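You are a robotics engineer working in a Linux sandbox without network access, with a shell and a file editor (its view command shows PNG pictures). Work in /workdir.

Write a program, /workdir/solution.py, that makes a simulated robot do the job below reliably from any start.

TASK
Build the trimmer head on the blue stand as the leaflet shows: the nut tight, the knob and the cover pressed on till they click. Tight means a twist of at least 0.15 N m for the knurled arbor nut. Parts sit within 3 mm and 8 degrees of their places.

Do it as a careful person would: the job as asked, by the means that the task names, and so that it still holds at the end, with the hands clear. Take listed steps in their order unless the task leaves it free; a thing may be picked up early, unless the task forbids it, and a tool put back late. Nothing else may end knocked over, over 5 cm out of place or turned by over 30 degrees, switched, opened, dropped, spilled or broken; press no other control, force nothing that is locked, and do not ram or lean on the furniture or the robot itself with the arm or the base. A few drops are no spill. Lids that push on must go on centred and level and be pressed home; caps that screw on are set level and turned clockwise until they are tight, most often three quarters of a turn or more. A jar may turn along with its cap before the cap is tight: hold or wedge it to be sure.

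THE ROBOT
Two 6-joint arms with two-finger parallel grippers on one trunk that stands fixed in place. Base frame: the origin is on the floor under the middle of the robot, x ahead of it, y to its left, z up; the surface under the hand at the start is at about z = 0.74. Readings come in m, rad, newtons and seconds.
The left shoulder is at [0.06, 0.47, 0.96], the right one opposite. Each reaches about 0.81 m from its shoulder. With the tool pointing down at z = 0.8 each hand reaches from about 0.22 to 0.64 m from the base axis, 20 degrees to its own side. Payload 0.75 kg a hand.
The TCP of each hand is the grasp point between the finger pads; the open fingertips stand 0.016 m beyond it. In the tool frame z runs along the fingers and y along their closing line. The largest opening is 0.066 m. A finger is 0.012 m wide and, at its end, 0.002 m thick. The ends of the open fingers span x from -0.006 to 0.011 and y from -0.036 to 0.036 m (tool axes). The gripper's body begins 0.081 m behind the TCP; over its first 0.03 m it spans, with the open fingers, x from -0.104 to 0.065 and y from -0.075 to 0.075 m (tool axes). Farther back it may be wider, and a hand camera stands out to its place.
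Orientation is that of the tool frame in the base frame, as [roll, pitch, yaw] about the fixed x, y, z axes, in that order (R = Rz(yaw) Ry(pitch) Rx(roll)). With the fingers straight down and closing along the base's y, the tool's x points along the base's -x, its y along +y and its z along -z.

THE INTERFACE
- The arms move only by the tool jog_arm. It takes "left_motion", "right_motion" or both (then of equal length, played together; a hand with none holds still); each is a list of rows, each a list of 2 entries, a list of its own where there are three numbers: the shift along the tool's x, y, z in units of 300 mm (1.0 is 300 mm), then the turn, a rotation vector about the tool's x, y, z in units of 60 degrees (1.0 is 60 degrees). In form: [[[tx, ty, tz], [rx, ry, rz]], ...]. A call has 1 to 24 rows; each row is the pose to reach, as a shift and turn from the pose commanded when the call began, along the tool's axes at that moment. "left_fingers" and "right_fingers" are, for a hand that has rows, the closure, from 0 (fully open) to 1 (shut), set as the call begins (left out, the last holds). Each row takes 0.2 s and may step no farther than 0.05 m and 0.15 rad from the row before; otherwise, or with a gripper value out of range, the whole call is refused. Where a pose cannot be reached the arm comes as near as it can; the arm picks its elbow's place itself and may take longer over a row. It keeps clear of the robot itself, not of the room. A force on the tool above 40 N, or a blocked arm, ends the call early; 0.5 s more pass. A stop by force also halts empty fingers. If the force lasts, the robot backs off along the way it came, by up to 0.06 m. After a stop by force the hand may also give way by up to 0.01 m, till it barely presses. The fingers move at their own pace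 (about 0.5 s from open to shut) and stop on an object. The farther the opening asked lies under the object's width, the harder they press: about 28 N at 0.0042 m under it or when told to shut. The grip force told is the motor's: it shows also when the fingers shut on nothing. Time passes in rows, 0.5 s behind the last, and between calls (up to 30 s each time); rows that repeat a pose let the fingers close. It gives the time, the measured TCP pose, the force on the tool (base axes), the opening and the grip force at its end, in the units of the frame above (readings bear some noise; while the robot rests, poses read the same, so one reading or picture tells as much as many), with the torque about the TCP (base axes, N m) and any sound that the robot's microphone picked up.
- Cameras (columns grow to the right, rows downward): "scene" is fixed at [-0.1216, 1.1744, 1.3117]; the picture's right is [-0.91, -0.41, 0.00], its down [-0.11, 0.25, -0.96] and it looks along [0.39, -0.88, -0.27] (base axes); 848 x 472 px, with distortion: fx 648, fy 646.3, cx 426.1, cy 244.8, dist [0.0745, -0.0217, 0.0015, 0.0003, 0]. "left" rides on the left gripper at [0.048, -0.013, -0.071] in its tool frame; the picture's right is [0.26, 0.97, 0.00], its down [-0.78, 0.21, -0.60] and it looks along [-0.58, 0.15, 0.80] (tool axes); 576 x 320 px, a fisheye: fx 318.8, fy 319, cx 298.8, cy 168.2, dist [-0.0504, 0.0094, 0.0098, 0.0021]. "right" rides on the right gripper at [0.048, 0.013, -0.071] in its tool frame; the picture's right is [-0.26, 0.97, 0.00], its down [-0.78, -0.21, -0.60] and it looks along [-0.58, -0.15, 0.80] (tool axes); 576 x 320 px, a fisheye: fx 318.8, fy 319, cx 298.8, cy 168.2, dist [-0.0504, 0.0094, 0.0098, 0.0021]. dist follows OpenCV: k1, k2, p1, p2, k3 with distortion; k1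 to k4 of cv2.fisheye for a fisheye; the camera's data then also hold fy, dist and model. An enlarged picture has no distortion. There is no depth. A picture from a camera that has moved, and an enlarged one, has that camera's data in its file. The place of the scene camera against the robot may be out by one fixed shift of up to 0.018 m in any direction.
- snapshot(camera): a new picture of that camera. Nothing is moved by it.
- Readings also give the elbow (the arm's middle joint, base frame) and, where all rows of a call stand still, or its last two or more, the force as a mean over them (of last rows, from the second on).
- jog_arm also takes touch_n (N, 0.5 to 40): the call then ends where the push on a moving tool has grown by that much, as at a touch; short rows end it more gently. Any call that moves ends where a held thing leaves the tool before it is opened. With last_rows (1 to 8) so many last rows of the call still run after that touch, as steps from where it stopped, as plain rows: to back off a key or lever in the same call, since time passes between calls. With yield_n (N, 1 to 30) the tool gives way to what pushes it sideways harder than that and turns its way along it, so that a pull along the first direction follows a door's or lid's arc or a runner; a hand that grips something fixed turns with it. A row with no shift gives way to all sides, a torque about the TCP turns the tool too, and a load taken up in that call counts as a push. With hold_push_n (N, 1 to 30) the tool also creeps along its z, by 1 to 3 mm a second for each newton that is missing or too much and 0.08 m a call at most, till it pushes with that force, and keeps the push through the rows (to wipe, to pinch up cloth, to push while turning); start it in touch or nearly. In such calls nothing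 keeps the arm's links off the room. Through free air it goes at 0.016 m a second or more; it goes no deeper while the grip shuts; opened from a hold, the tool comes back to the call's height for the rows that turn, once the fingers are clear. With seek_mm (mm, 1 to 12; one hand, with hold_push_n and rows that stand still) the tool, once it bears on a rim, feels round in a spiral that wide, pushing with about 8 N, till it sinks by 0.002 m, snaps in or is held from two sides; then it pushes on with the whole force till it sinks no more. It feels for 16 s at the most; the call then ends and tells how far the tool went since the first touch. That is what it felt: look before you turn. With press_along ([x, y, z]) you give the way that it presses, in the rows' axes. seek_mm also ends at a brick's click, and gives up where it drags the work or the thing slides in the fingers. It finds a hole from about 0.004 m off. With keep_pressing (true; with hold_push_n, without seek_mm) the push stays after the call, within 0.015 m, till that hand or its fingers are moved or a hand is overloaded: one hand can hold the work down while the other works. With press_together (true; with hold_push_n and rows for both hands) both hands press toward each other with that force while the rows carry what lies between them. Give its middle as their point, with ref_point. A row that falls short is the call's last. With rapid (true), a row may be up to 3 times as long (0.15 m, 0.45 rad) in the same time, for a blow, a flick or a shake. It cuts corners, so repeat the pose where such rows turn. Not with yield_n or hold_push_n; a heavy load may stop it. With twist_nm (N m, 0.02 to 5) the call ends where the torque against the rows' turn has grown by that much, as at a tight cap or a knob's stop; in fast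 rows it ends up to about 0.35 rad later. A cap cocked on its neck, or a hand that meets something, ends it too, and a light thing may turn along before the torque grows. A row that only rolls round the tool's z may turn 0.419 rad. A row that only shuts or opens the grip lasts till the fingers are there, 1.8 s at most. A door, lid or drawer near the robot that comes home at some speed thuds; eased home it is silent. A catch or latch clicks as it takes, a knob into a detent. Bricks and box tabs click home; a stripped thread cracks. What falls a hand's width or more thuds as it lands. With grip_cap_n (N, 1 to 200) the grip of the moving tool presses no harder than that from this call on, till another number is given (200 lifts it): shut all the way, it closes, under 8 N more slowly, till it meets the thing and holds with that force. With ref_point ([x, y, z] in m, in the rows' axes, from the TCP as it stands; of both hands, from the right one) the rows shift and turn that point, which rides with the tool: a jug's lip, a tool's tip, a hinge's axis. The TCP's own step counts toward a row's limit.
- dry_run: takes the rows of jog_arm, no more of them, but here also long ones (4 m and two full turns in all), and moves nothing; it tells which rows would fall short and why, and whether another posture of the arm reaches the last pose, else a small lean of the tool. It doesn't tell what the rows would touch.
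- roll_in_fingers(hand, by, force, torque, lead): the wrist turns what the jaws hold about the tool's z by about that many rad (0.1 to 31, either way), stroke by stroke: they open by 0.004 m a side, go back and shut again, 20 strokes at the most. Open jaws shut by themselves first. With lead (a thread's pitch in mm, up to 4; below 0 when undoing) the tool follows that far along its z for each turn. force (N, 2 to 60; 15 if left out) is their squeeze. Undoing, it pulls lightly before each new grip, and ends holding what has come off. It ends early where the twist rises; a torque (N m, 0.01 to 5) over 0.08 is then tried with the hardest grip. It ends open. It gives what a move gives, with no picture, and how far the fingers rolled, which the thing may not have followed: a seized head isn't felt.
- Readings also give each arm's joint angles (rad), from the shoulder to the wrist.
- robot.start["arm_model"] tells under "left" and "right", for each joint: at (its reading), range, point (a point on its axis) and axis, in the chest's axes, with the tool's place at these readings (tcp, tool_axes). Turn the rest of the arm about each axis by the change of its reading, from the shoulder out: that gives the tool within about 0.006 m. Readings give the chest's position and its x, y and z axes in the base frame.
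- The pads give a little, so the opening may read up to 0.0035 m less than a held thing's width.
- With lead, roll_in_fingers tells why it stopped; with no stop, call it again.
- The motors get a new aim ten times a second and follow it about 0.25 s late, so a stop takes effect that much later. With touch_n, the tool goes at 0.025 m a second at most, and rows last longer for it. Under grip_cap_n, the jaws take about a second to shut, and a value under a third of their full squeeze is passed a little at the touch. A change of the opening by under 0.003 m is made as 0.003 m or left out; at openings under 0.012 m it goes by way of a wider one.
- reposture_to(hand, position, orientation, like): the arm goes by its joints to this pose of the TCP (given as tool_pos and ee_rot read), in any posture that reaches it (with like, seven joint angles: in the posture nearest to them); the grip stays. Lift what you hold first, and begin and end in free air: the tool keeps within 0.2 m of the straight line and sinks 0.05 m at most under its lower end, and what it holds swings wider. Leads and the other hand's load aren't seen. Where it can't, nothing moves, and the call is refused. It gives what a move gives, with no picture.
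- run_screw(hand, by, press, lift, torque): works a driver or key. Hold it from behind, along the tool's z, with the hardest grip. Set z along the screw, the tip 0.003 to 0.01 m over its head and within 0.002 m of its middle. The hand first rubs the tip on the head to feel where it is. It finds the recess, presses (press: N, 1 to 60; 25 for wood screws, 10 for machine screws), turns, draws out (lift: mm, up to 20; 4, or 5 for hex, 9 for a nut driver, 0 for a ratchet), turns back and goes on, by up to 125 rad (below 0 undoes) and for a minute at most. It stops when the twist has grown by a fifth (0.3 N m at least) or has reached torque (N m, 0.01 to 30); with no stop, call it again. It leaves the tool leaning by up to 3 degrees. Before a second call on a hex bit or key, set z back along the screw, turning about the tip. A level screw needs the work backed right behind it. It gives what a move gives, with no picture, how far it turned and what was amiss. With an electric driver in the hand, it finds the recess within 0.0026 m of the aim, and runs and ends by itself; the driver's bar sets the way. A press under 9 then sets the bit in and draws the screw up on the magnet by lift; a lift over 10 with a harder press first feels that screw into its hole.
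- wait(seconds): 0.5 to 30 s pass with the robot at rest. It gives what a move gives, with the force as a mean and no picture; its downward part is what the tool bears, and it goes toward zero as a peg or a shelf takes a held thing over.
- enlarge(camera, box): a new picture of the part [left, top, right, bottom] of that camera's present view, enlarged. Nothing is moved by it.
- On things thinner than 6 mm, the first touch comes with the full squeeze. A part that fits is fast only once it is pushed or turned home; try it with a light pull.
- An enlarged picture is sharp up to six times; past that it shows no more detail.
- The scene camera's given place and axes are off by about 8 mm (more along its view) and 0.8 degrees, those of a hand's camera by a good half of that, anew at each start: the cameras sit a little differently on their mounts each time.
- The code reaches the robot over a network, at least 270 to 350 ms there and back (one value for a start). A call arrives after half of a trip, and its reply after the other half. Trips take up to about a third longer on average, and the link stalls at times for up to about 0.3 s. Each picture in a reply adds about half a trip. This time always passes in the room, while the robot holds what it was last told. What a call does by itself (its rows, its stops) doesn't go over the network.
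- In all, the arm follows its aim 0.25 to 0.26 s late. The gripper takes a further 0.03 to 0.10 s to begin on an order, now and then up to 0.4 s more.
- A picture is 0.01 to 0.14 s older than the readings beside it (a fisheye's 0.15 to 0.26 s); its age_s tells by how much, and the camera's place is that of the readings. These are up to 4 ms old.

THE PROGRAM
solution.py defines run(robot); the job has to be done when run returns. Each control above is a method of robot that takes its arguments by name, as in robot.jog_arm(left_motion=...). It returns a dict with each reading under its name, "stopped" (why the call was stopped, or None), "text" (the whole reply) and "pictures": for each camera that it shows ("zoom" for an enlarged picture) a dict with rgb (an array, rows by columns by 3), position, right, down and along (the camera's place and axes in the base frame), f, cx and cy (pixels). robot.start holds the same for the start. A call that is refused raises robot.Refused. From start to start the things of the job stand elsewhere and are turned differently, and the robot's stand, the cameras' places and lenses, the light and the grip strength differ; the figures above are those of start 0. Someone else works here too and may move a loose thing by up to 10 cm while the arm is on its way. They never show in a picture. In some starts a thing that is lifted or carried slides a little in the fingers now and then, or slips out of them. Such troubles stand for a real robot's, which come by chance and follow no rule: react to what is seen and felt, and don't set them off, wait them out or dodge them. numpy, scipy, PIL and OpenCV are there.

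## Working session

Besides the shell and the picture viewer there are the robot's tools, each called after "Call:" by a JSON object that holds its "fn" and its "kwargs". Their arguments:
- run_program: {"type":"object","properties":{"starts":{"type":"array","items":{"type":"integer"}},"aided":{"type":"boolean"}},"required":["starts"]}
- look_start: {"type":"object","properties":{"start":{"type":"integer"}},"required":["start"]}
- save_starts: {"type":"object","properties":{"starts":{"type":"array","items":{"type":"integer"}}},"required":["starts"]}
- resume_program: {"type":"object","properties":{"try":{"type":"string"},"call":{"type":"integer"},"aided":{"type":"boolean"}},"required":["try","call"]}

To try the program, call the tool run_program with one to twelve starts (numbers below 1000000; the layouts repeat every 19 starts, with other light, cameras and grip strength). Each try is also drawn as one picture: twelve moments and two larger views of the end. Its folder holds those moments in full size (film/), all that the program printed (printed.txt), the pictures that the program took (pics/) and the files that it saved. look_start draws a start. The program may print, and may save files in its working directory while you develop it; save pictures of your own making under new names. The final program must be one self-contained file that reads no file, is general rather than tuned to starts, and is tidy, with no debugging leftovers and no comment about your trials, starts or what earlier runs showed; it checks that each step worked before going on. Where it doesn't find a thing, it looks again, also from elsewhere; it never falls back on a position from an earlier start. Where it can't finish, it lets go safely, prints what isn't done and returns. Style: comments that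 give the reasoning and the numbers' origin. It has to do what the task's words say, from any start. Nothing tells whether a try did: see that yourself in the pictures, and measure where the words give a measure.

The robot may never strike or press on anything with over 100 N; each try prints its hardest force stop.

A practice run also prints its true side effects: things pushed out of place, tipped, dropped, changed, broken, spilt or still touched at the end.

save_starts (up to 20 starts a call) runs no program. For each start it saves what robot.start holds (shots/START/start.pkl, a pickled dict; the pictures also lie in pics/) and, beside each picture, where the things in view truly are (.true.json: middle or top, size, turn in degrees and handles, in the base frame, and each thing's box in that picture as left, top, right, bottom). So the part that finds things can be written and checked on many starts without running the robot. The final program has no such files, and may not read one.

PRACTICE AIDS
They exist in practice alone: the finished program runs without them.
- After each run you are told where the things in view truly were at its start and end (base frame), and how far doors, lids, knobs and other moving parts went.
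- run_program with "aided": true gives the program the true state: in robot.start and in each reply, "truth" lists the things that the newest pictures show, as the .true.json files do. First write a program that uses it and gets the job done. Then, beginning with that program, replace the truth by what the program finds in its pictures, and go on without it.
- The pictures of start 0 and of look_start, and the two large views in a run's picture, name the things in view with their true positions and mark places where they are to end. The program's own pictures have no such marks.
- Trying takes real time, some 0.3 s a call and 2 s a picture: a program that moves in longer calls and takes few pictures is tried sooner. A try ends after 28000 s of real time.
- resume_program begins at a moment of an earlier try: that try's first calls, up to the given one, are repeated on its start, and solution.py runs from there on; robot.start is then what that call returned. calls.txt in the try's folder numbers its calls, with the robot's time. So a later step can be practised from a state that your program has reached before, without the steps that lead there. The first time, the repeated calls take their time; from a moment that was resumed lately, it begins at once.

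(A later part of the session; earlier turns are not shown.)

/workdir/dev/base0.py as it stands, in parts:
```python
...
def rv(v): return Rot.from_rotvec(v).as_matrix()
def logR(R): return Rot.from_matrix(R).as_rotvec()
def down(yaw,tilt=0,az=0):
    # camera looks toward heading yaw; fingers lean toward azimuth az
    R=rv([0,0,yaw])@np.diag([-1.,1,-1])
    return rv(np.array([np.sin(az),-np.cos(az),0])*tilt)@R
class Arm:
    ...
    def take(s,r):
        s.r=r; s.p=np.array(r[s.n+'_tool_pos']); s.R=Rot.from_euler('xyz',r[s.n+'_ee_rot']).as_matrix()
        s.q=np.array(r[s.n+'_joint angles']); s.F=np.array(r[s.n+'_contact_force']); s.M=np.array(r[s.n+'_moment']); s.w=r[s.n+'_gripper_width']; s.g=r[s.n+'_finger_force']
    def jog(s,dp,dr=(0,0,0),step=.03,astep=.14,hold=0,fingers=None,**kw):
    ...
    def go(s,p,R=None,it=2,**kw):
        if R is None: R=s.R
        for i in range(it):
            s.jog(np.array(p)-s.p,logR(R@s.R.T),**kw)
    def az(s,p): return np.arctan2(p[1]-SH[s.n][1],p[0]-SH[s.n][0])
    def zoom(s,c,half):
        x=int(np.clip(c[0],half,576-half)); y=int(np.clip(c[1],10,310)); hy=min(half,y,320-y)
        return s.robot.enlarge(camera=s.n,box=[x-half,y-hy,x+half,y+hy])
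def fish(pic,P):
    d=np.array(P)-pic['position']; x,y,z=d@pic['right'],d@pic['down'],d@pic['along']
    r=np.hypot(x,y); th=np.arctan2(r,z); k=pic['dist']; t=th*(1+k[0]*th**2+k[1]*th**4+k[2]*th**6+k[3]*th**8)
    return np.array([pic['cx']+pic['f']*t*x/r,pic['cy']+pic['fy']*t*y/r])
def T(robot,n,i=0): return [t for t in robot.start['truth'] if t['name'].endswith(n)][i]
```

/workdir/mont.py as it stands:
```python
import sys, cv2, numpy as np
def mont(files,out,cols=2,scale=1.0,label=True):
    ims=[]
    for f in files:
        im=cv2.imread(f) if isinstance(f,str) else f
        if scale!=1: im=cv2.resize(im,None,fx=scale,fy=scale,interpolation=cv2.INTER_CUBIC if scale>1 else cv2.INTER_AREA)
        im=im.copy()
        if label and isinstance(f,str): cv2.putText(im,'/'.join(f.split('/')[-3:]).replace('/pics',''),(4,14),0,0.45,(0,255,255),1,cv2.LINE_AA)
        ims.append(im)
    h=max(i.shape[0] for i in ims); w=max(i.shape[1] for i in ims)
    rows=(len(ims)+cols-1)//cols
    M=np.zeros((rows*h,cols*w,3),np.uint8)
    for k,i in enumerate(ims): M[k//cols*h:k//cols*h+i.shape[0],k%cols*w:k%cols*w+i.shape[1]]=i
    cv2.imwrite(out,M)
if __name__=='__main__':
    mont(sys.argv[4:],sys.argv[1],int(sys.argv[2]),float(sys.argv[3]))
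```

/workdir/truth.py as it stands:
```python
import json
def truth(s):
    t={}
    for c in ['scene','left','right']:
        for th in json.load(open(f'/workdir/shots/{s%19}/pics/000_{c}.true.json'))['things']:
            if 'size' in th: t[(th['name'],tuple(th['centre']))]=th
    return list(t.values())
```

View /workdir/v/a.png

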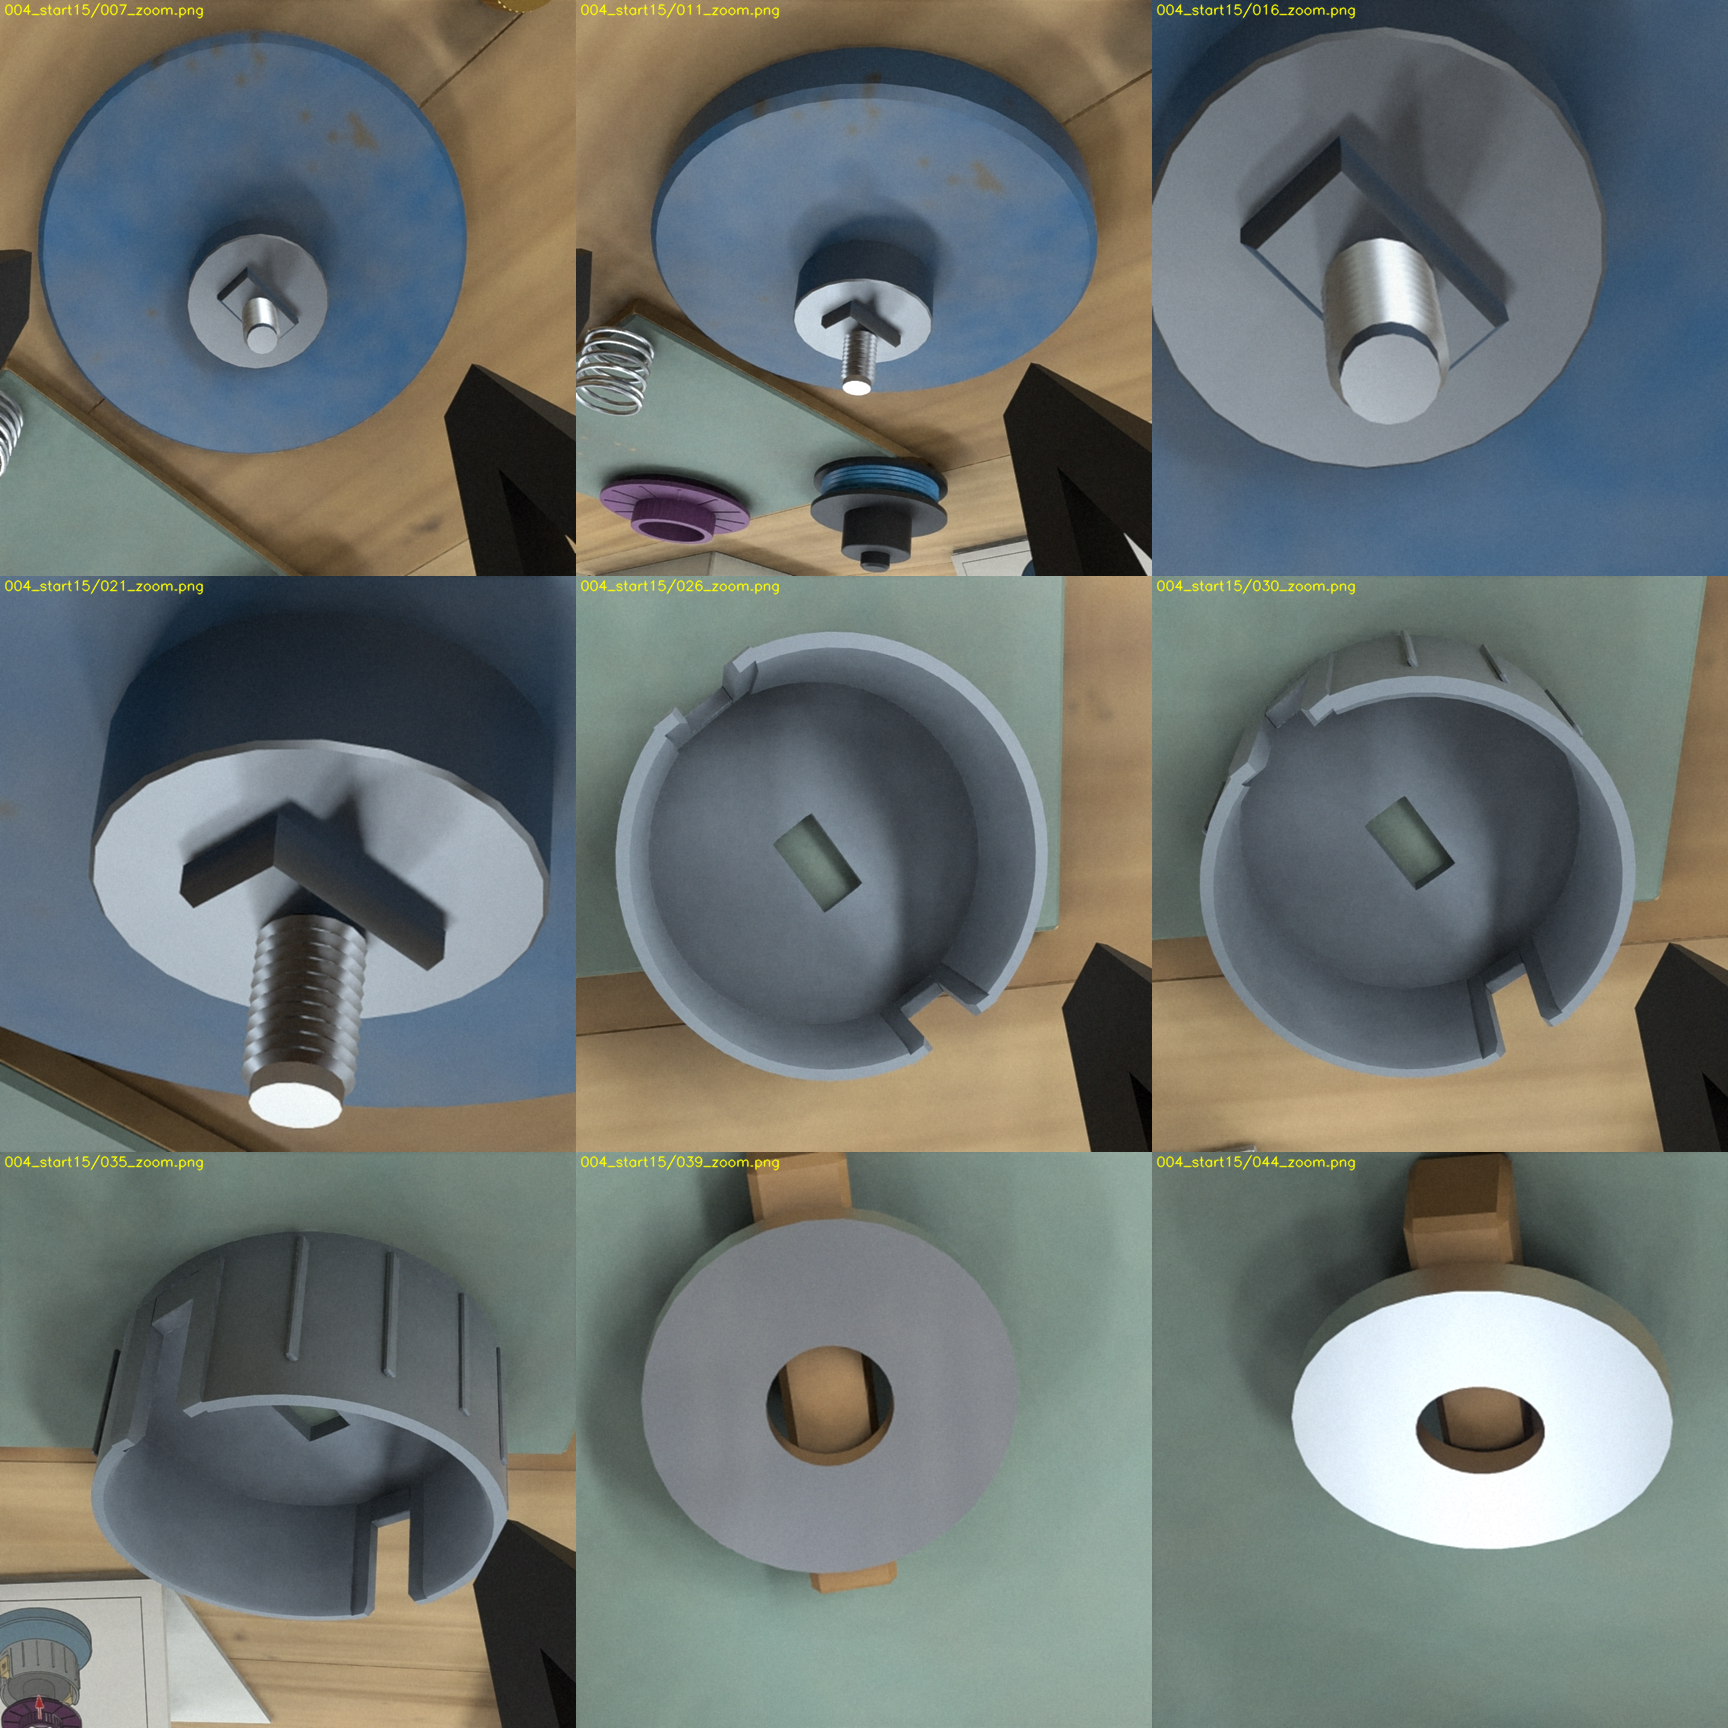

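View /workdir/v/b.png

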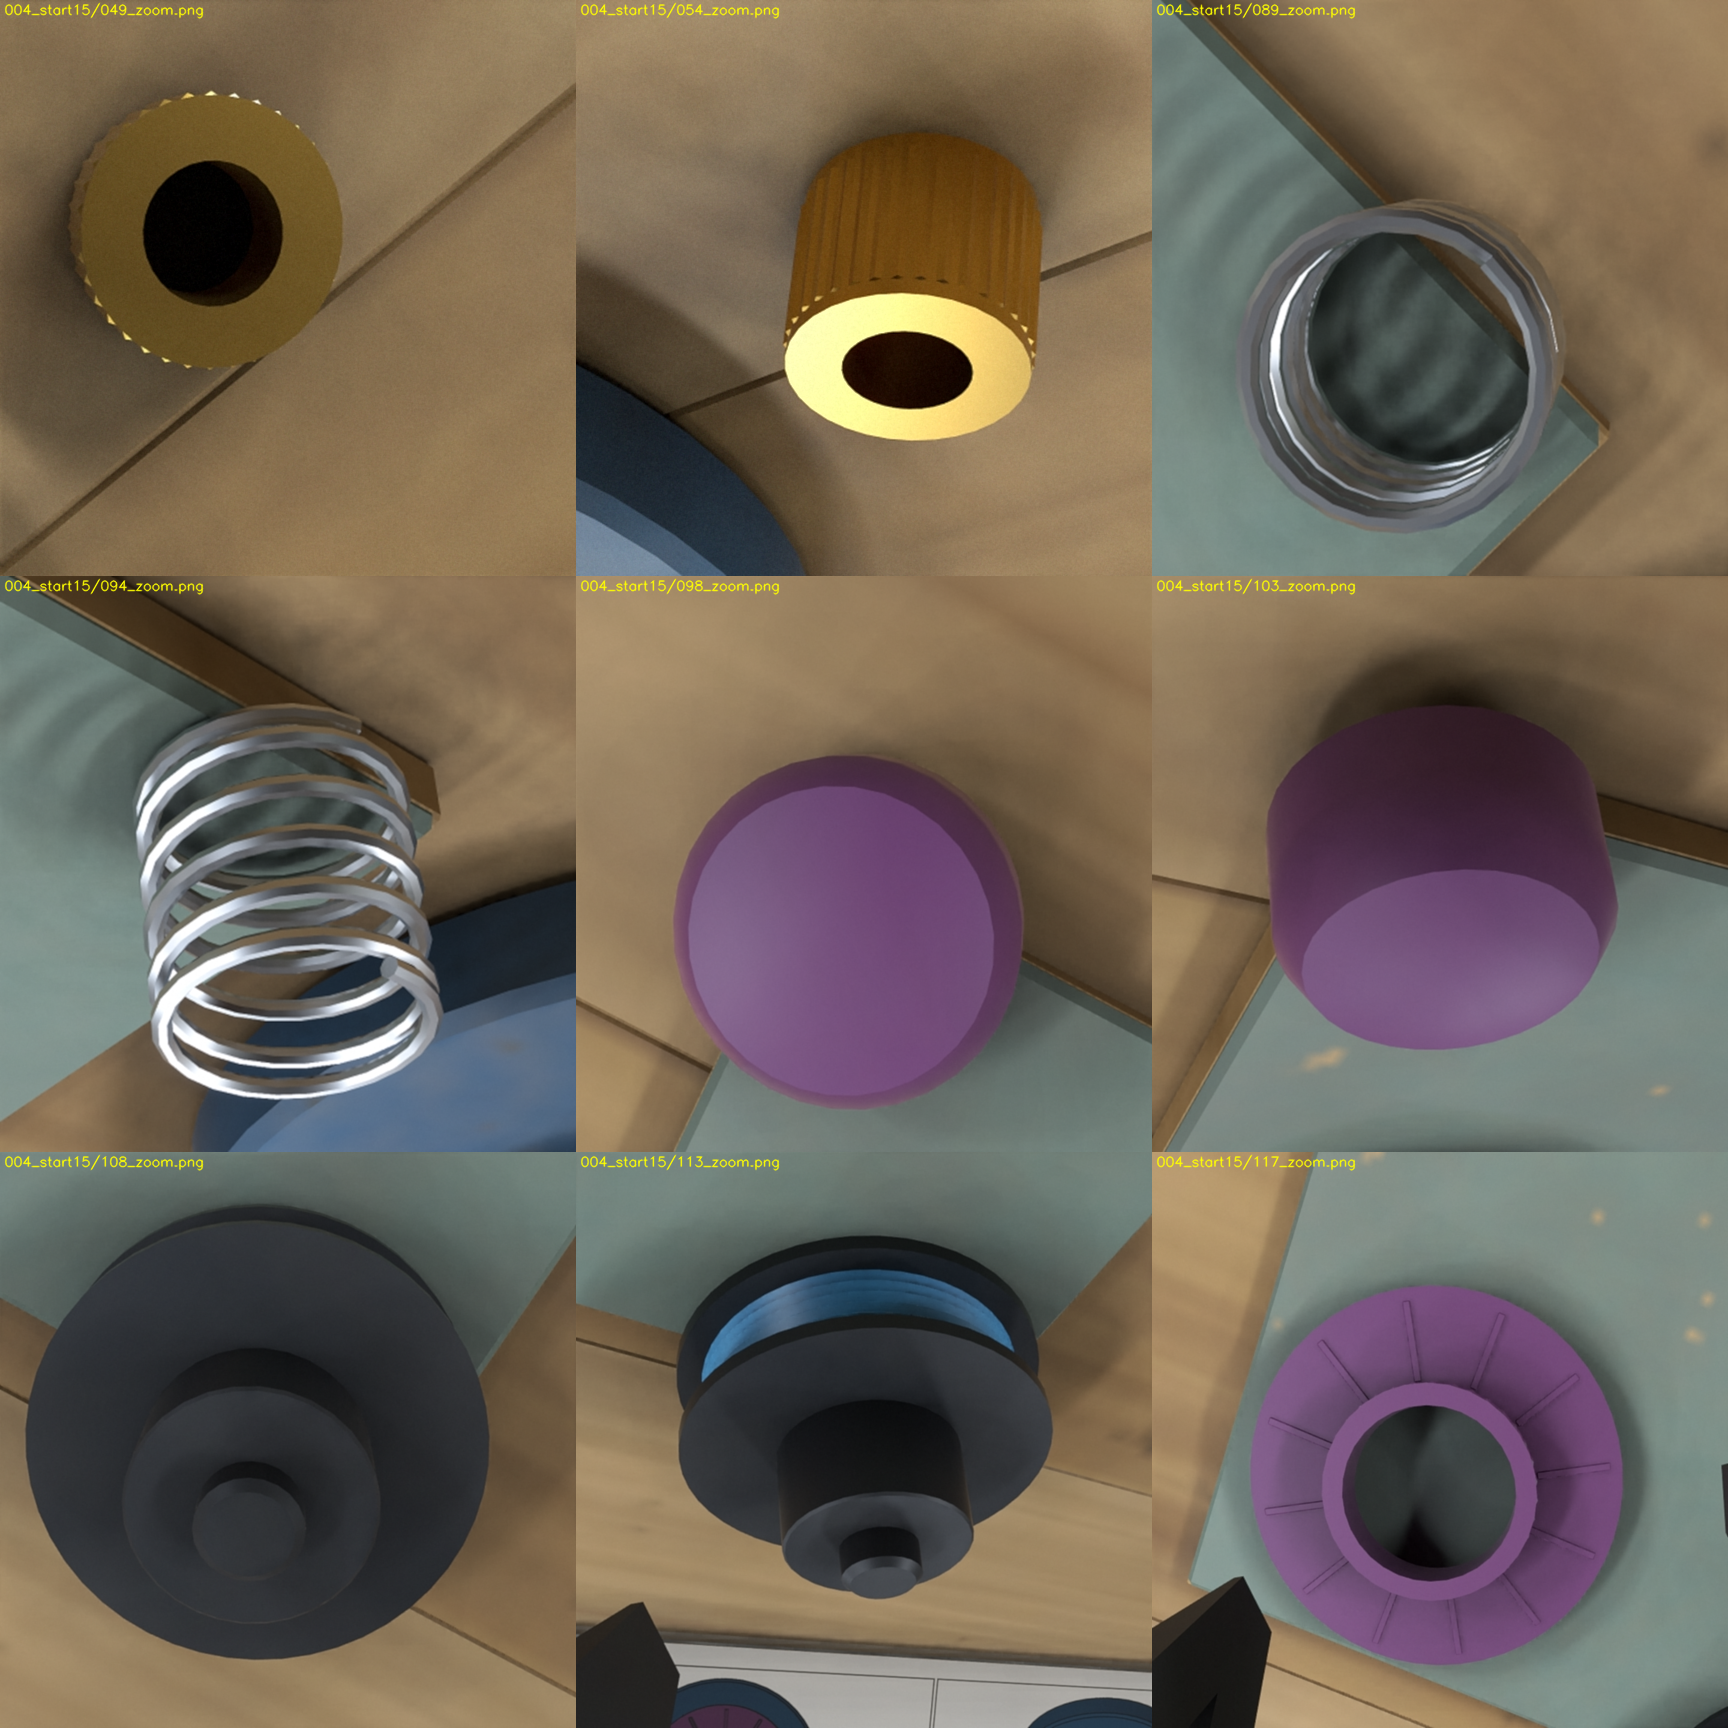

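```bash
cd /workdir
cat dev/base0.py - > solution.py <<'E'
def run(robot):
    L,Rr=Arm(robot,'left'),Arm(robot,'right')
    Rr.go([.25,-.35,1.0],down(0.6))
    c=np.array(T(robot,'stand')['centre']); az=L.az(c); R=down(az)
    L.go([c[0],c[1],.85],R)
    def rep(t): print(t,'%.1f'%L.r['time_s'],'meas-cmd',np.round((L.p-L.cp)*1e3,1),'p',np.round((L.p-p0)*1e3,1),'rot',np.round(np.degrees(logR(L.R@R.T)),2),'F',L.F,'M',L.M)
    p0=L.p.copy()
    rad=np.array([np.cos(az),np.sin(az),0]); tan=np.array([-np.sin(az),np.cos(az),0])
    for nm,d in (('rad',rad),('tan',tan),('z',np.array([0,0,1.]))):
        for sg in (1,)*6+(-1,)*10+(1,)*4:
            L.jog(d*.001*sg); print(nm,sg,np.round([(L.p-p0)@rad*1e3,(L.p-p0)@tan*1e3,(L.p-p0)[2]*1e3],1),np.round(np.degrees(logR(L.R@R.T)),1),L.F,'%.1f'%L.r['time_s'])
    print(L.r['text'])
    r=robot.wait(seconds=2); L.take(r); rep('wait')
    L.zoom((300,130),120)
    L.go([c[0],c[1],.775],R); rep('down'); L.zoom((300,150),150)
    L.jog([0,0,0],hold=4,fingers=1); rep('grip'); print(L.r['text']); L.zoom((300,150),150)
    for k in range(8):
        L.jog([0,0,.005],hold=2); rep('lift')
    L.zoom((300,150),150)
    print(robot.snapshot(camera='left').get('truth'))
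    L.jog([0,0,-.04],step=.005); rep('back')
    for k in range(6):
        L.jog(-rad*.005,hold=2); rep('drag')
    L.jog([0,0,0],hold=4,fingers=0); L.jog([0,0,.1])
    for i in (0,1):
        c=np.array(T(robot,'eyelet',i)['centre']); az=L.az(c)
        for tl,yw in ((-10,0),(10,-.6),(30,.6)):
            R=down(az+yw,np.radians(tl),az+yw)
            cam=np.array([.048,-.013,-.071]); al=rv([0,.22,0])@np.array([-.58,.15,.8])
            L.go(c-R@(cam+al*.14),R)
            pic=robot.snapshot(camera='left')['pictures']['left']
            L.zoom(fish(pic,c),48)
E
```

```text
(no output)
```

Call:
{"fn": "run_program", "kwargs": {"starts": [15], "aided": true}}

```text
start 15: the program ran to its end; ended at 131 s after 114 calls; force stops 0; side effects: none; picture: runs/005_start15/film.png
truly, at the start (base frame, m): arbor stand middle [0.344, 0.032, 0.766], turned -180.0 degrees; head housing middle [0.466, 0.337, 0.77], turned 32.0 degrees; line eyelet middle [0.479, 0.2, 0.759], turned -170.0 degrees; line eyelet middle [0.366, 0.178, 0.75], turned -73.0 degrees; clamp washer middle [0.343, 0.358, 0.758], turned -90.0 degrees; bump spring middle [0.314, -0.071, 0.763], turned -177.0 degrees; wound line spool middle [0.484, -0.083, 0.774], turned 59.0 degrees; knurled arbor nut middle [0.331, 0.135, 0.748], turned 81.0 degrees; bump knob middle [0.311, -0.263, 0.76], turned -92.0 degrees; head cover middle [0.431, -0.215, 0.761], turned -90.0 degrees; housing board middle [0.401, 0.298, 0.748], turned -90.0 degrees; spool board middle [0.397, -0.162, 0.744], turned -90.0 degrees; trimmer head leaflet middle [0.702, 0.078, 0.873], turned -82.0 degrees
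truly, at the end (base frame, m): arbor stand middle [0.435, 0.062, 0.766], turned -169.0 degrees; head housing middle [0.466, 0.337, 0.77], turned 32.0 degrees; line eyelet middle [0.479, 0.2, 0.759], turned -170.0 degrees; line eyelet middle [0.366, 0.178, 0.75], turned -73.0 degrees; clamp washer middle [0.343, 0.358, 0.758], turned -90.0 degrees; bump spring middle [0.314, -0.071, 0.763], turned -177.0 degrees; wound line spool middle [0.484, -0.083, 0.774], turned 59.0 degrees; knurled arbor nut middle [0.331, 0.135, 0.748], turned 81.0 degrees; bump knob middle [0.311, -0.263, 0.76], turned -92.0 degrees; head cover middle [0.431, -0.215, 0.761], turned -90.0 degrees; housing board middle [0.401, 0.298, 0.748], turned -90.0 degrees; spool board middle [0.397, -0.162, 0.744], turned -90.0 degrees; trimmer head leaflet middle [0.702, 0.078, 0.873], turned -82.0 degrees
': [0.095, 0.096, 0.042], 'yaw': 32.0, 'tilt': 0, 'foot_top_z': [0.749, 0.791]}, {'name': 'line eyelet', 'centre': [0.479, 0.2, 0.759], 'size': [0.01, 0.018, 0.02], 'yaw': -170.0, 'tilt': 0, 'foot_top_z': [0.749, 0.769]}, {'name': 'line eyelet', 'centre': [0.366, 0.178, 0.75], 'size': [0.01, 0.018, 0.02], 'yaw': -73.0, 'tilt': 0, 'foot_top_z': [0.74, 0.76]}, {'name': 'clamp washer', 'centre': [0.343, 0.358, 0.758], 'size': [0.032, 0.032, 0.003], 'yaw': -90.0, 'tilt': 0, 'foot_top_z': [0.757, 0.76]}, {'name': 'bump spring', 'centre': [0.314, -0.071, 0.763], 'size': [0.027, 0.027, 0.028], 'yaw': -177.0, 'tilt': 0, 'foot_top_z': [0.749, 0.777]}, {'name': 'wound line spool', 'centre': [0.484, -0.083, 0.774], 'size': [0.076, 0.076, 0.05], 'yaw': 59.0, 'tilt': 0, 'foot_top_z': [0.749, 0.799]}, {'name': 'knurled arbor nut', 'centre': [0.331, 0.135, 0.748], 'size': [0.02, 0.02, 0.016], 'yaw': 81.0, 'tilt': 0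, 'foot_top_z': [0.74, 0.756]}, {'name': 'bump knob', 'centre': [0.311, -0.263, 0.76], 'size': [0.04, 0.04, 0.022], 'yaw': -92.0, 'tilt': 0, 'foot_top_z': [0.749, 0.771]}, {'name': 'head cover', 'centre': [0.431, -0.215, 0.761], 'size': [0.098, 0.098, 0.024], 'yaw': -90.0, 'tilt': 0, 'foot_top_z': [0.749, 0.773]}, {'name': 'spool board', 'centre': [0.397, -0.162, 0.744], 'size': [0.22, 0.18, 0.009], 'yaw': -90.0, 'tilt': 0, 'foot_top_z': [0.74, 0.749]}, {'name': 'housing board', 'centre': [0.401, 0.298, 0.748], 'size': [0.22, 0.18, 0.017], 'yaw': -90.0, 'tilt': 0, 'foot_top_z': [0.74, 0.757]}, {'name': 'trimmer head leaflet', 'centre': [0.702, 0.078, 0.873], 'size': [0.42, 0.193, 0.265], 'yaw': -82.0, 'tilt': 0, 'foot_top_z': [0.74, 1.005]}]
back 92.6 meas-cmd [ 1.  -2.8  4.6] p [ -0.1  -0.6 -77.2] rot [-0.08 -0.09  0.05] F [-0.8  1.   1.8] M [0.05 0.   0.  ]
drag 94.0 meas-cmd [ 0.4 -1.9 -2.1] p [ -3.4   4.5 -83.9] rot [0.5  0.28 0.05] F [ 3.  -3.9 -1.4] M [ 0.06 -0.04 -0.01]
drag 95.5 meas-cmd [-1.3  0.6 -8.4] p [ -7.8  11.2 -90.2] rot [1.12 0.69 0.05] F [ 4.5 -7.2 -4. ] M [0.08 0.04 0.05]
drag 96.9 meas-cmd [-0.8  0.  -9. ] p [-10.1  14.8 -90.8] rot [1.12 0.69 0.05] F [ 3.7 -6.4 -3.3] M [0.05 0.   0.01]
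drag 98.3 meas-cmd [-0.9 -0.1 -8.5] p [-12.9  18.9 -90.3] rot [1.12 0.69 0.05] F [ 4.3 -6.7 -2.8] M [ 0.06  0.01 -0.03]
drag 99.7 meas-cmd [-0.6 -0.7 -8.4] p [-15.3  22.5 -90.2] rot [0.99 0.68 0.05] F [ 4.7 -6.8 -3.9] M [ 0.09  0.   -0.05]
drag 101.2 meas-cmd [-0.7 -0.2 -7.9] p [-18.1  27.2 -89.7] rot [1.06 0.79 0.06] F [ 4.2 -4.9 -3.3] M [ 0.03 -0.03 -0.03]
```

```bash
cd /workdir; cut -c1-170 runs/005_start15/printed.txt; F=($(ls runs/005_start15/pics/*zoom.png)); python3 mont.py v/a.png 4 .7 ${F[@]:0:4} ; python3 mont.py v/b.png 3 .8 ${F[@]:4:6}
```

```text
rad 1 [ 1.3 -0.4  0.1] [-0.2 -0.2 -0.2] [-4.5  5.9  0.6] 8.2
rad 1 [ 2.7 -0.3  0.6] [-0.2 -0.2 -0.2] [-4.4  5.8  0.8] 9.2
rad 1 [ 4.2 -0.6  0.7] [-0.2 -0.2 -0.2] [-4.3  6.   0.6] 10.3
rad 1 [ 5.9 -0.7  0.5] [-0.2 -0.2 -0.2] [-3.5  7.5  0.6] 11.3
rad 1 [ 6.8 -0.5  1. ] [-0.2 -0.2 -0.2] [-3.4  6.9  0.6] 12.3
rad 1 [ 7.2 -0.5  0.6] [-0.2 -0.2 -0.2] [-4.9  6.7  1. ] 13.3
rad -1 [ 7.1 -0.5  0.6] [-0.1 -0.2 -0.2] [-4.3  5.9  0.7] 14.4
rad -1 [ 7.3 -0.5  0.6] [-0.2 -0.2 -0.2] [0.1 1.  0.4] 15.4
rad -1 [ 8.  -0.5  0.5] [-0.4 -0.4 -0.3] [ 1.8 -2.8  1. ] 16.4
rad -1 [ 6.  -0.5 -2.4] [-0.1 -0.1 -0.3] [ 2.1 -4.1  0.1] 17.4
rad -1 [ 4.9 -0.8 -4.5] [ 0.1  0.1 -0.2] [ 3.3 -4.7 -0.6] 18.4
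rad -1 [ 3.3 -0.7 -6.4] [ 0.1  0.1 -0.2] [ 3.7 -5.6 -1. ] 19.5
rad -1 [ 2.  -0.6 -8.7] [ 0.3  0.2 -0.2] [ 4.8 -5.5 -0.8] 20.5
rad -1 [  0.9  -0.7 -10. ] [ 0.4  0.3 -0.2] [ 4.4 -6.8 -0.7] 21.5
rad -1 [  0.3  -0.5 -10.9] [ 0.6  0.4 -0.3] [ 5.7 -7.4 -1.6] 22.6
rad -1 [ -0.9  -0.5 -11.3] [ 0.6  0.4 -0.3] [ 5.3 -8.  -1.9] 23.6
rad 1 [ -1.1  -0.5 -11.3] [ 0.7  0.4 -0.2] [ 2.2 -4.2 -2.6] 24.6
rad 1 [ -1.1  -0.5 -11.3] [ 0.7  0.4 -0.2] [ 1.6 -3.6 -1.9] 25.6
rad 1 [ -1.   -0.6 -10.2] [ 0.7  0.4 -0.3] [-1.6  1.1 -1.9] 26.7
rad 1 [-0.4 -0.6 -9.7] [ 0.6  0.4 -0.3] [-1.4  2.5 -1.9] 27.7
tan 1 [-0.1 -0.5 -9.2] [ 0.5  0.4 -0.3] [-2.1  3.  -1.6] 28.7
tan 1 [-0.2 -0.6 -9. ] [ 0.6  0.4 -0.5] [-2.   2.6 -1.7] 29.8
tan 1 [-0.2 -0.6 -9. ] [ 0.6  0.4 -0.6] [-1.   1.9 -2.7] 30.8
tan 1 [-0.3 -0.6 -9. ] [ 0.6  0.4 -0.7] [-1.4  1.3 -2.2] 31.8
tan 1 [-0.3 -0.6 -9. ] [ 0.6  0.4 -0.7] [-1.4  1.1 -1.5] 32.8
tan 1 [-0.3 -0.5 -9. ] [ 0.6  0.4 -0.9] [ 0.4 -1.8 -1.6] 33.9
tan -1 [-0.3 -0.4 -9. ] [ 0.6  0.4 -0.9] [ 0.6 -2.8 -1. ] 34.9
tan -1 [-0.3 -0.4 -9. ] [ 0.6  0.4 -0.9] [-1.8  1.  -2. ] 35.9
tan -1 [-0.3 -0.4 -9. ] [ 0.6  0.4 -0.9] [-0.7  1.3 -2.1] 36.9
tan -1 [-0.3 -0.4 -9. ] [ 0.6  0.4 -0.9] [-1.3  1.5 -0.7] 38.0
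tan -1 [ 1.  -0.5 -7.7] [ 0.5  0.2 -0.9] [-1.4  3.  -1.6] 39.0
tan -1 [ 1.  -0.4 -7.6] [ 0.5  0.2 -0.7] [ 0.8 -0.7 -1.2] 40.0
tan -1 [ 1.  -0.4 -7.6] [ 0.5  0.2 -0.7] [ 0.2 -1.3 -1.8] 41.1
tan -1 [ 1.  -0.7 -7.6] [ 0.5  0.2 -0.7] [-2.   3.3 -0.9] 42.1
tan -1 [ 1.1 -2.1 -7.8] [ 0.5  0.2 -0.7] [-1.7  2.2 -1.9] 43.1
tan -1 [ 1.  -2.5 -7.4] [ 0.5  0.3 -0.7] [-2.   2.6 -1.5] 44.1
tan 1 [ 1.4 -2.7 -7.4] [ 0.5  0.2 -0.7] [ 0.4 -3.1 -1.6] 45.1
tan 1 [ 1.4 -2.7 -7.4] [ 0.5  0.2 -0.7] [ 1.4 -1.7 -1.7] 46.2
tan 1 [ 1.7 -2.8 -7.3] [ 0.4  0.2 -0.7] [ 2.8 -3.7 -0.6] 47.2
tan 1 [ 1.7 -2.8 -7.3] [ 0.4  0.2 -0.7] [ 1.7 -2.6 -1.7] 48.3
z 1 [ 1.7 -2.8 -7.3] [ 0.4  0.2 -0.7] [ 0.8 -2.  -0.9] 49.3
z 1 [ 1.1 -2.6 -7.3] [ 0.5  0.2 -0.7] [ 2.2 -2.3 -2.1] 50.3
z 1 [ 0.3 -2.6 -7.5] [ 0.6  0.4 -0.7] [-0.6  0.5 -2.9] 51.3
z 1 [ 0.3 -2.5 -7.5] [ 0.7  0.5 -0.6] [ 1.3 -3.5 -2.5] 52.4
z 1 [-0.2 -2.6 -7.4] [ 0.8  0.5 -0.6] [ 1.9 -2.9 -2.2] 53.4
z 1 [-1.  -2.5 -7.4] [ 0.9  0.6 -0.6] [ 0.1  0.4 -3.4] 54.4
z -1 [-1.  -2.5 -7.4] [ 0.9  0.6 -0.6] [ 0.6 -0.4 -2.9] 55.5
z -1 [-1.  -2.5 -7.4] [ 0.9  0.6 -0.6] [ 0.  -0.8 -3.4] 56.5
z -1 [-0.6 -2.4 -7.4] [ 0.8  0.5 -0.6] [ 0.6 -0.4 -1.6] 57.5
z -1 [ 0.1 -2.4 -7.4] [ 0.7  0.5 -0.6] [ 0.  -0.2 -1.6] 58.5
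z -1 [ 0.1 -2.4 -7.4] [ 0.7  0.5 -0.6] [-0.5  1.2 -2.7] 59.6
z -1 [ 1.3 -2.8 -7.4] [ 0.4  0.3 -0.6] [ 2.5 -3.7 -2. ] 60.6
z -1 [ 1.7 -2.8 -7.4] [ 0.4  0.2 -0.6] [ 2.9 -4.3 -1. ] 61.6
z -1 [ 1.9 -2.8 -7.4] [ 0.3  0.1 -0.6] [ 1.  -3.1  0.1] 62.6
z -1 [ 2.3 -2.7 -7.8] [ 0.1  0.  -0.6] [ 2.  -4.1 -1.4] 63.7
z -1 [ 2.6 -2.8 -7.9] [ 0.  -0.  -0.6] [ 3.8 -3.9  0. ] 64.7
z 1 [ 2.4 -2.7 -7.9] [ 0.1  0.  -0.6] [ 0.6 -1.5 -1.4] 65.8
z 1 [ 2.  -2.7 -7.9] [ 0.2  0.1 -0.6] [ 1.4 -1.5 -1.6] 66.8
z 1 [ 2.  -2.7 -7.7] [ 0.2  0.1 -0.6] [ 1.8 -3.7 -1.6] 67.8
z 1 [ 1.  -2.5 -7.8] [ 0.4  0.2 -0.7] [ 0.1 -0.4 -2.3] 68.8
time_s: 68.8
left_tool_pos: [0.3436, 0.0289, 0.8425]
left_ee_rot: [-3.142, -0.008, 2.134]
left_contact_force: [0.1, -0.4, -2.3]
left_moment: [-0.03, -0.05, 0.01]
left_gripper_width: 0.0659
left_finger_force: 0.1
left_joint angles: [1.0, 0.728, 0.0, 1.189, 0.0, 1.234, -0.007]
left_elbow: [0.1919, 0.265, 1.1441]
right_tool_pos: [0.2494, -0.3496, 1.0008]
right_ee_rot: [3.14, 0.012, -2.539]
right_contact_force: [-0.9, 1.0, 2.2]
right_moment: [0.01, 0.06, -0.08]
right_gripper_width: 0.0659
right_finger_force: 0.1
right_joint angles: [0.564, -0.435, 0.0, 2.196, 0.002, 1.37, -0.04]
right_elbow: [-0.0009, -0.5091, 1.2572]
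left joints allow a turn about the tool's z of: [2.967, -2.967]
chest position: [-0.0001, -0.0001, 0.9601]
chest axes: [[1.0, 0.0, 0.0], [0.0, 1.0, 0.0], [0.0, 0.0, 1.0]]
wait 71.7 meas-cmd [ 0.8  2.4 -7. ] p [-1.6 -2.2 -7.8] rot [ 0.4   0.23 -0.69] F [-0.1 -1.4 -0.5] M [-0.03 -0.06 -0.01]
down 74.6 meas-cmd [-2.  -3.   7.3] p [ -3.1  -0.8 -74.5] rot [-0.32 -0.25 -0.29] F [ 0.3 -0.1  0.9] M [ 0.06  0.01 -0.06]
grip 77.3 meas-cmd [-2.5 -1.1  4.7] p [ -3.6   1.1 -77.1] rot [-0.01  0.02 -0.17] F [-0.7  0.9  0.9] M [ 0.07  0.01 -0.04]
time_s: 77.3
left_tool_pos: [0.3416, 0.0322, 0.7732]
left_ee_rot: [3.142, 0.0, 2.143]
left_contact_force: [-0.7, 0.9, 0.9]
left_mean force: [-0.96, 0.88, 1.59]
left_moment: [0.07, 0.01, -0.04]
left_gripper_width: 0.0
left_finger_force: 26.3
left_joint angles: [0.998, 0.82, 0.0, 1.267, 0.0, 1.056, 0.0]
left_elbow: [0.2011, 0.2511, 1.1212]
right_tool_pos: [0.2494, -0.3496, 1.0008]
right_ee_rot: [3.14, 0.012, -2.539]
right_contact_force: [0.1, 0.6, 1.5]
right_mean force: [-0.19, 1.09, 2.29]
right_moment: [-0.05, 0.12, -0.06]
right_gripper_width: 0.0659
right_finger_force: 0.1
right_joint angles: [0.564, -0.435, 0.0, 2.196, 0.002, 1.37, -0.04]
right_elbow: [-0.0009, -0.5091, 1.2572]
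left joints allow a turn about the tool's z of: [2.967, -2.967]
chest position: [-0.0001, -0.0001, 0.9601]
chest axes: [[1.0, 0.0, 0.0], [0.0, 1.0, 0.0], [0.0, 0.0, 1.0]]
lift 79.2 meas-cmd [-3.3  0.4  0. ] p [ -4.4   2.6 -76.8] rot [ 0.47  0.33 -0.17] F [-1.   2.4 -0.4] M [ 0.   -0.08 -0.03]
lift 80.7 meas-cmd [-4.4  2.1 -5.1] p [ -5.5   4.3 -76.9] rot [ 0.93  0.56 -0.17] F [-0.7  1.2 -1.5] M [-0.04 -0.07 -0.01]
lift 82.1 meas-cmd [-3.8  1.5 -7.2] p [ -4.9   3.7 -74. ] rot [ 1.09  0.73 -0.17] F [-1.5  1.2 -1.1] M [-0.01 -0.05 -0.03]
lift 83.5 meas-cmd [ -4.6   2.5 -11.8] p [ -5.7   4.7 -73.6] rot [ 1.46  0.9  -0.18] F [ 0.  -0.7 -3.3] M [-0.03 -0.08 -0.02]
lift 84.9 meas-cmd [ -3.2   2.5 -13. ] p [ -4.3   4.7 -69.8] rot [ 1.57  1.05 -0.06] F [ 1.  -1.7 -3.3] M [-0.02 -0.07 -0.01]
lift 86.4 meas-cmd [ -3.3   2.6 -13.1] p [ -4.4   4.8 -64.9] rot [ 1.57  1.05 -0.06] F [ 0.6 -2.2 -3.5] M [ 0.   -0.1   0.02]
lift 87.8 meas-cmd [ -3.1   2.3 -12.4] p [ -4.2   4.5 -59.2] rot [ 1.38  0.93 -0.06] F [ 1.7 -3.2 -3.3] M [-0.05 -0.09 -0.01]
lift 89.2 meas-cmd [ -3.2   2.6 -14.4] p [ -4.3   4.8 -56.2] rot [ 1.57  1.06 -0.06] F [-0.3 -0.8 -3.3] M [-0.01 -0.1   0.02]
[{'name': 'arbor stand', 'centre': [0.435, 0.062, 0.766], 'size': [0.132, 0.129, 0.052], 'yaw': -169.0, 'tilt': 0, 'foot_top_z': [0.74, 0.791]}, {'name': 'head housing', 
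back 92.6 meas-cmd [ 1.  -2.8  4.6] p [ -0.1  -0.6 -77.2] rot [-0.08 -0.09  0.05] F [-0.8  1.   1.8] M [0.05 0.   0.  ]
drag 94.0 meas-cmd [ 0.4 -1.9 -2.1] p [ -3.4   4.5 -83.9] rot [0.5  0.28 0.05] F [ 3.  -3.9 -1.4] M [ 0.06 -0.04 -0.01]
drag 95.5 meas-cmd [-1.3  0.6 -8.4] p [ -7.8  11.2 -90.2] rot [1.12 0.69 0.05] F [ 4.5 -7.2 -4. ] M [0.08 0.04 0.05]
drag 96.9 meas-cmd [-0.8  0.  -9. ] p [-10.1  14.8 -90.8] rot [1.12 0.69 0.05] F [ 3.7 -6.4 -3.3] M [0.05 0.   0.01]
drag 98.3 meas-cmd [-0.9 -0.1 -8.5] p [-12.9  18.9 -90.3] rot [1.12 0.69 0.05] F [ 4.3 -6.7 -2.8] M [ 0.06  0.01 -0.03]
drag 99.7 meas-cmd [-0.6 -0.7 -8.4] p [-15.3  22.5 -90.2] rot [0.99 0.68 0.05] F [ 4.7 -6.8 -3.9] M [ 0.09  0.   -0.05]
drag 101.2 meas-cmd [-0.7 -0.2 -7.9] p [-18.1  27.2 -89.7] rot [1.06 0.79 0.06] F [ 4.2 -4.9 -3.3] M [ 0.03 -0.03 -0.03]
```

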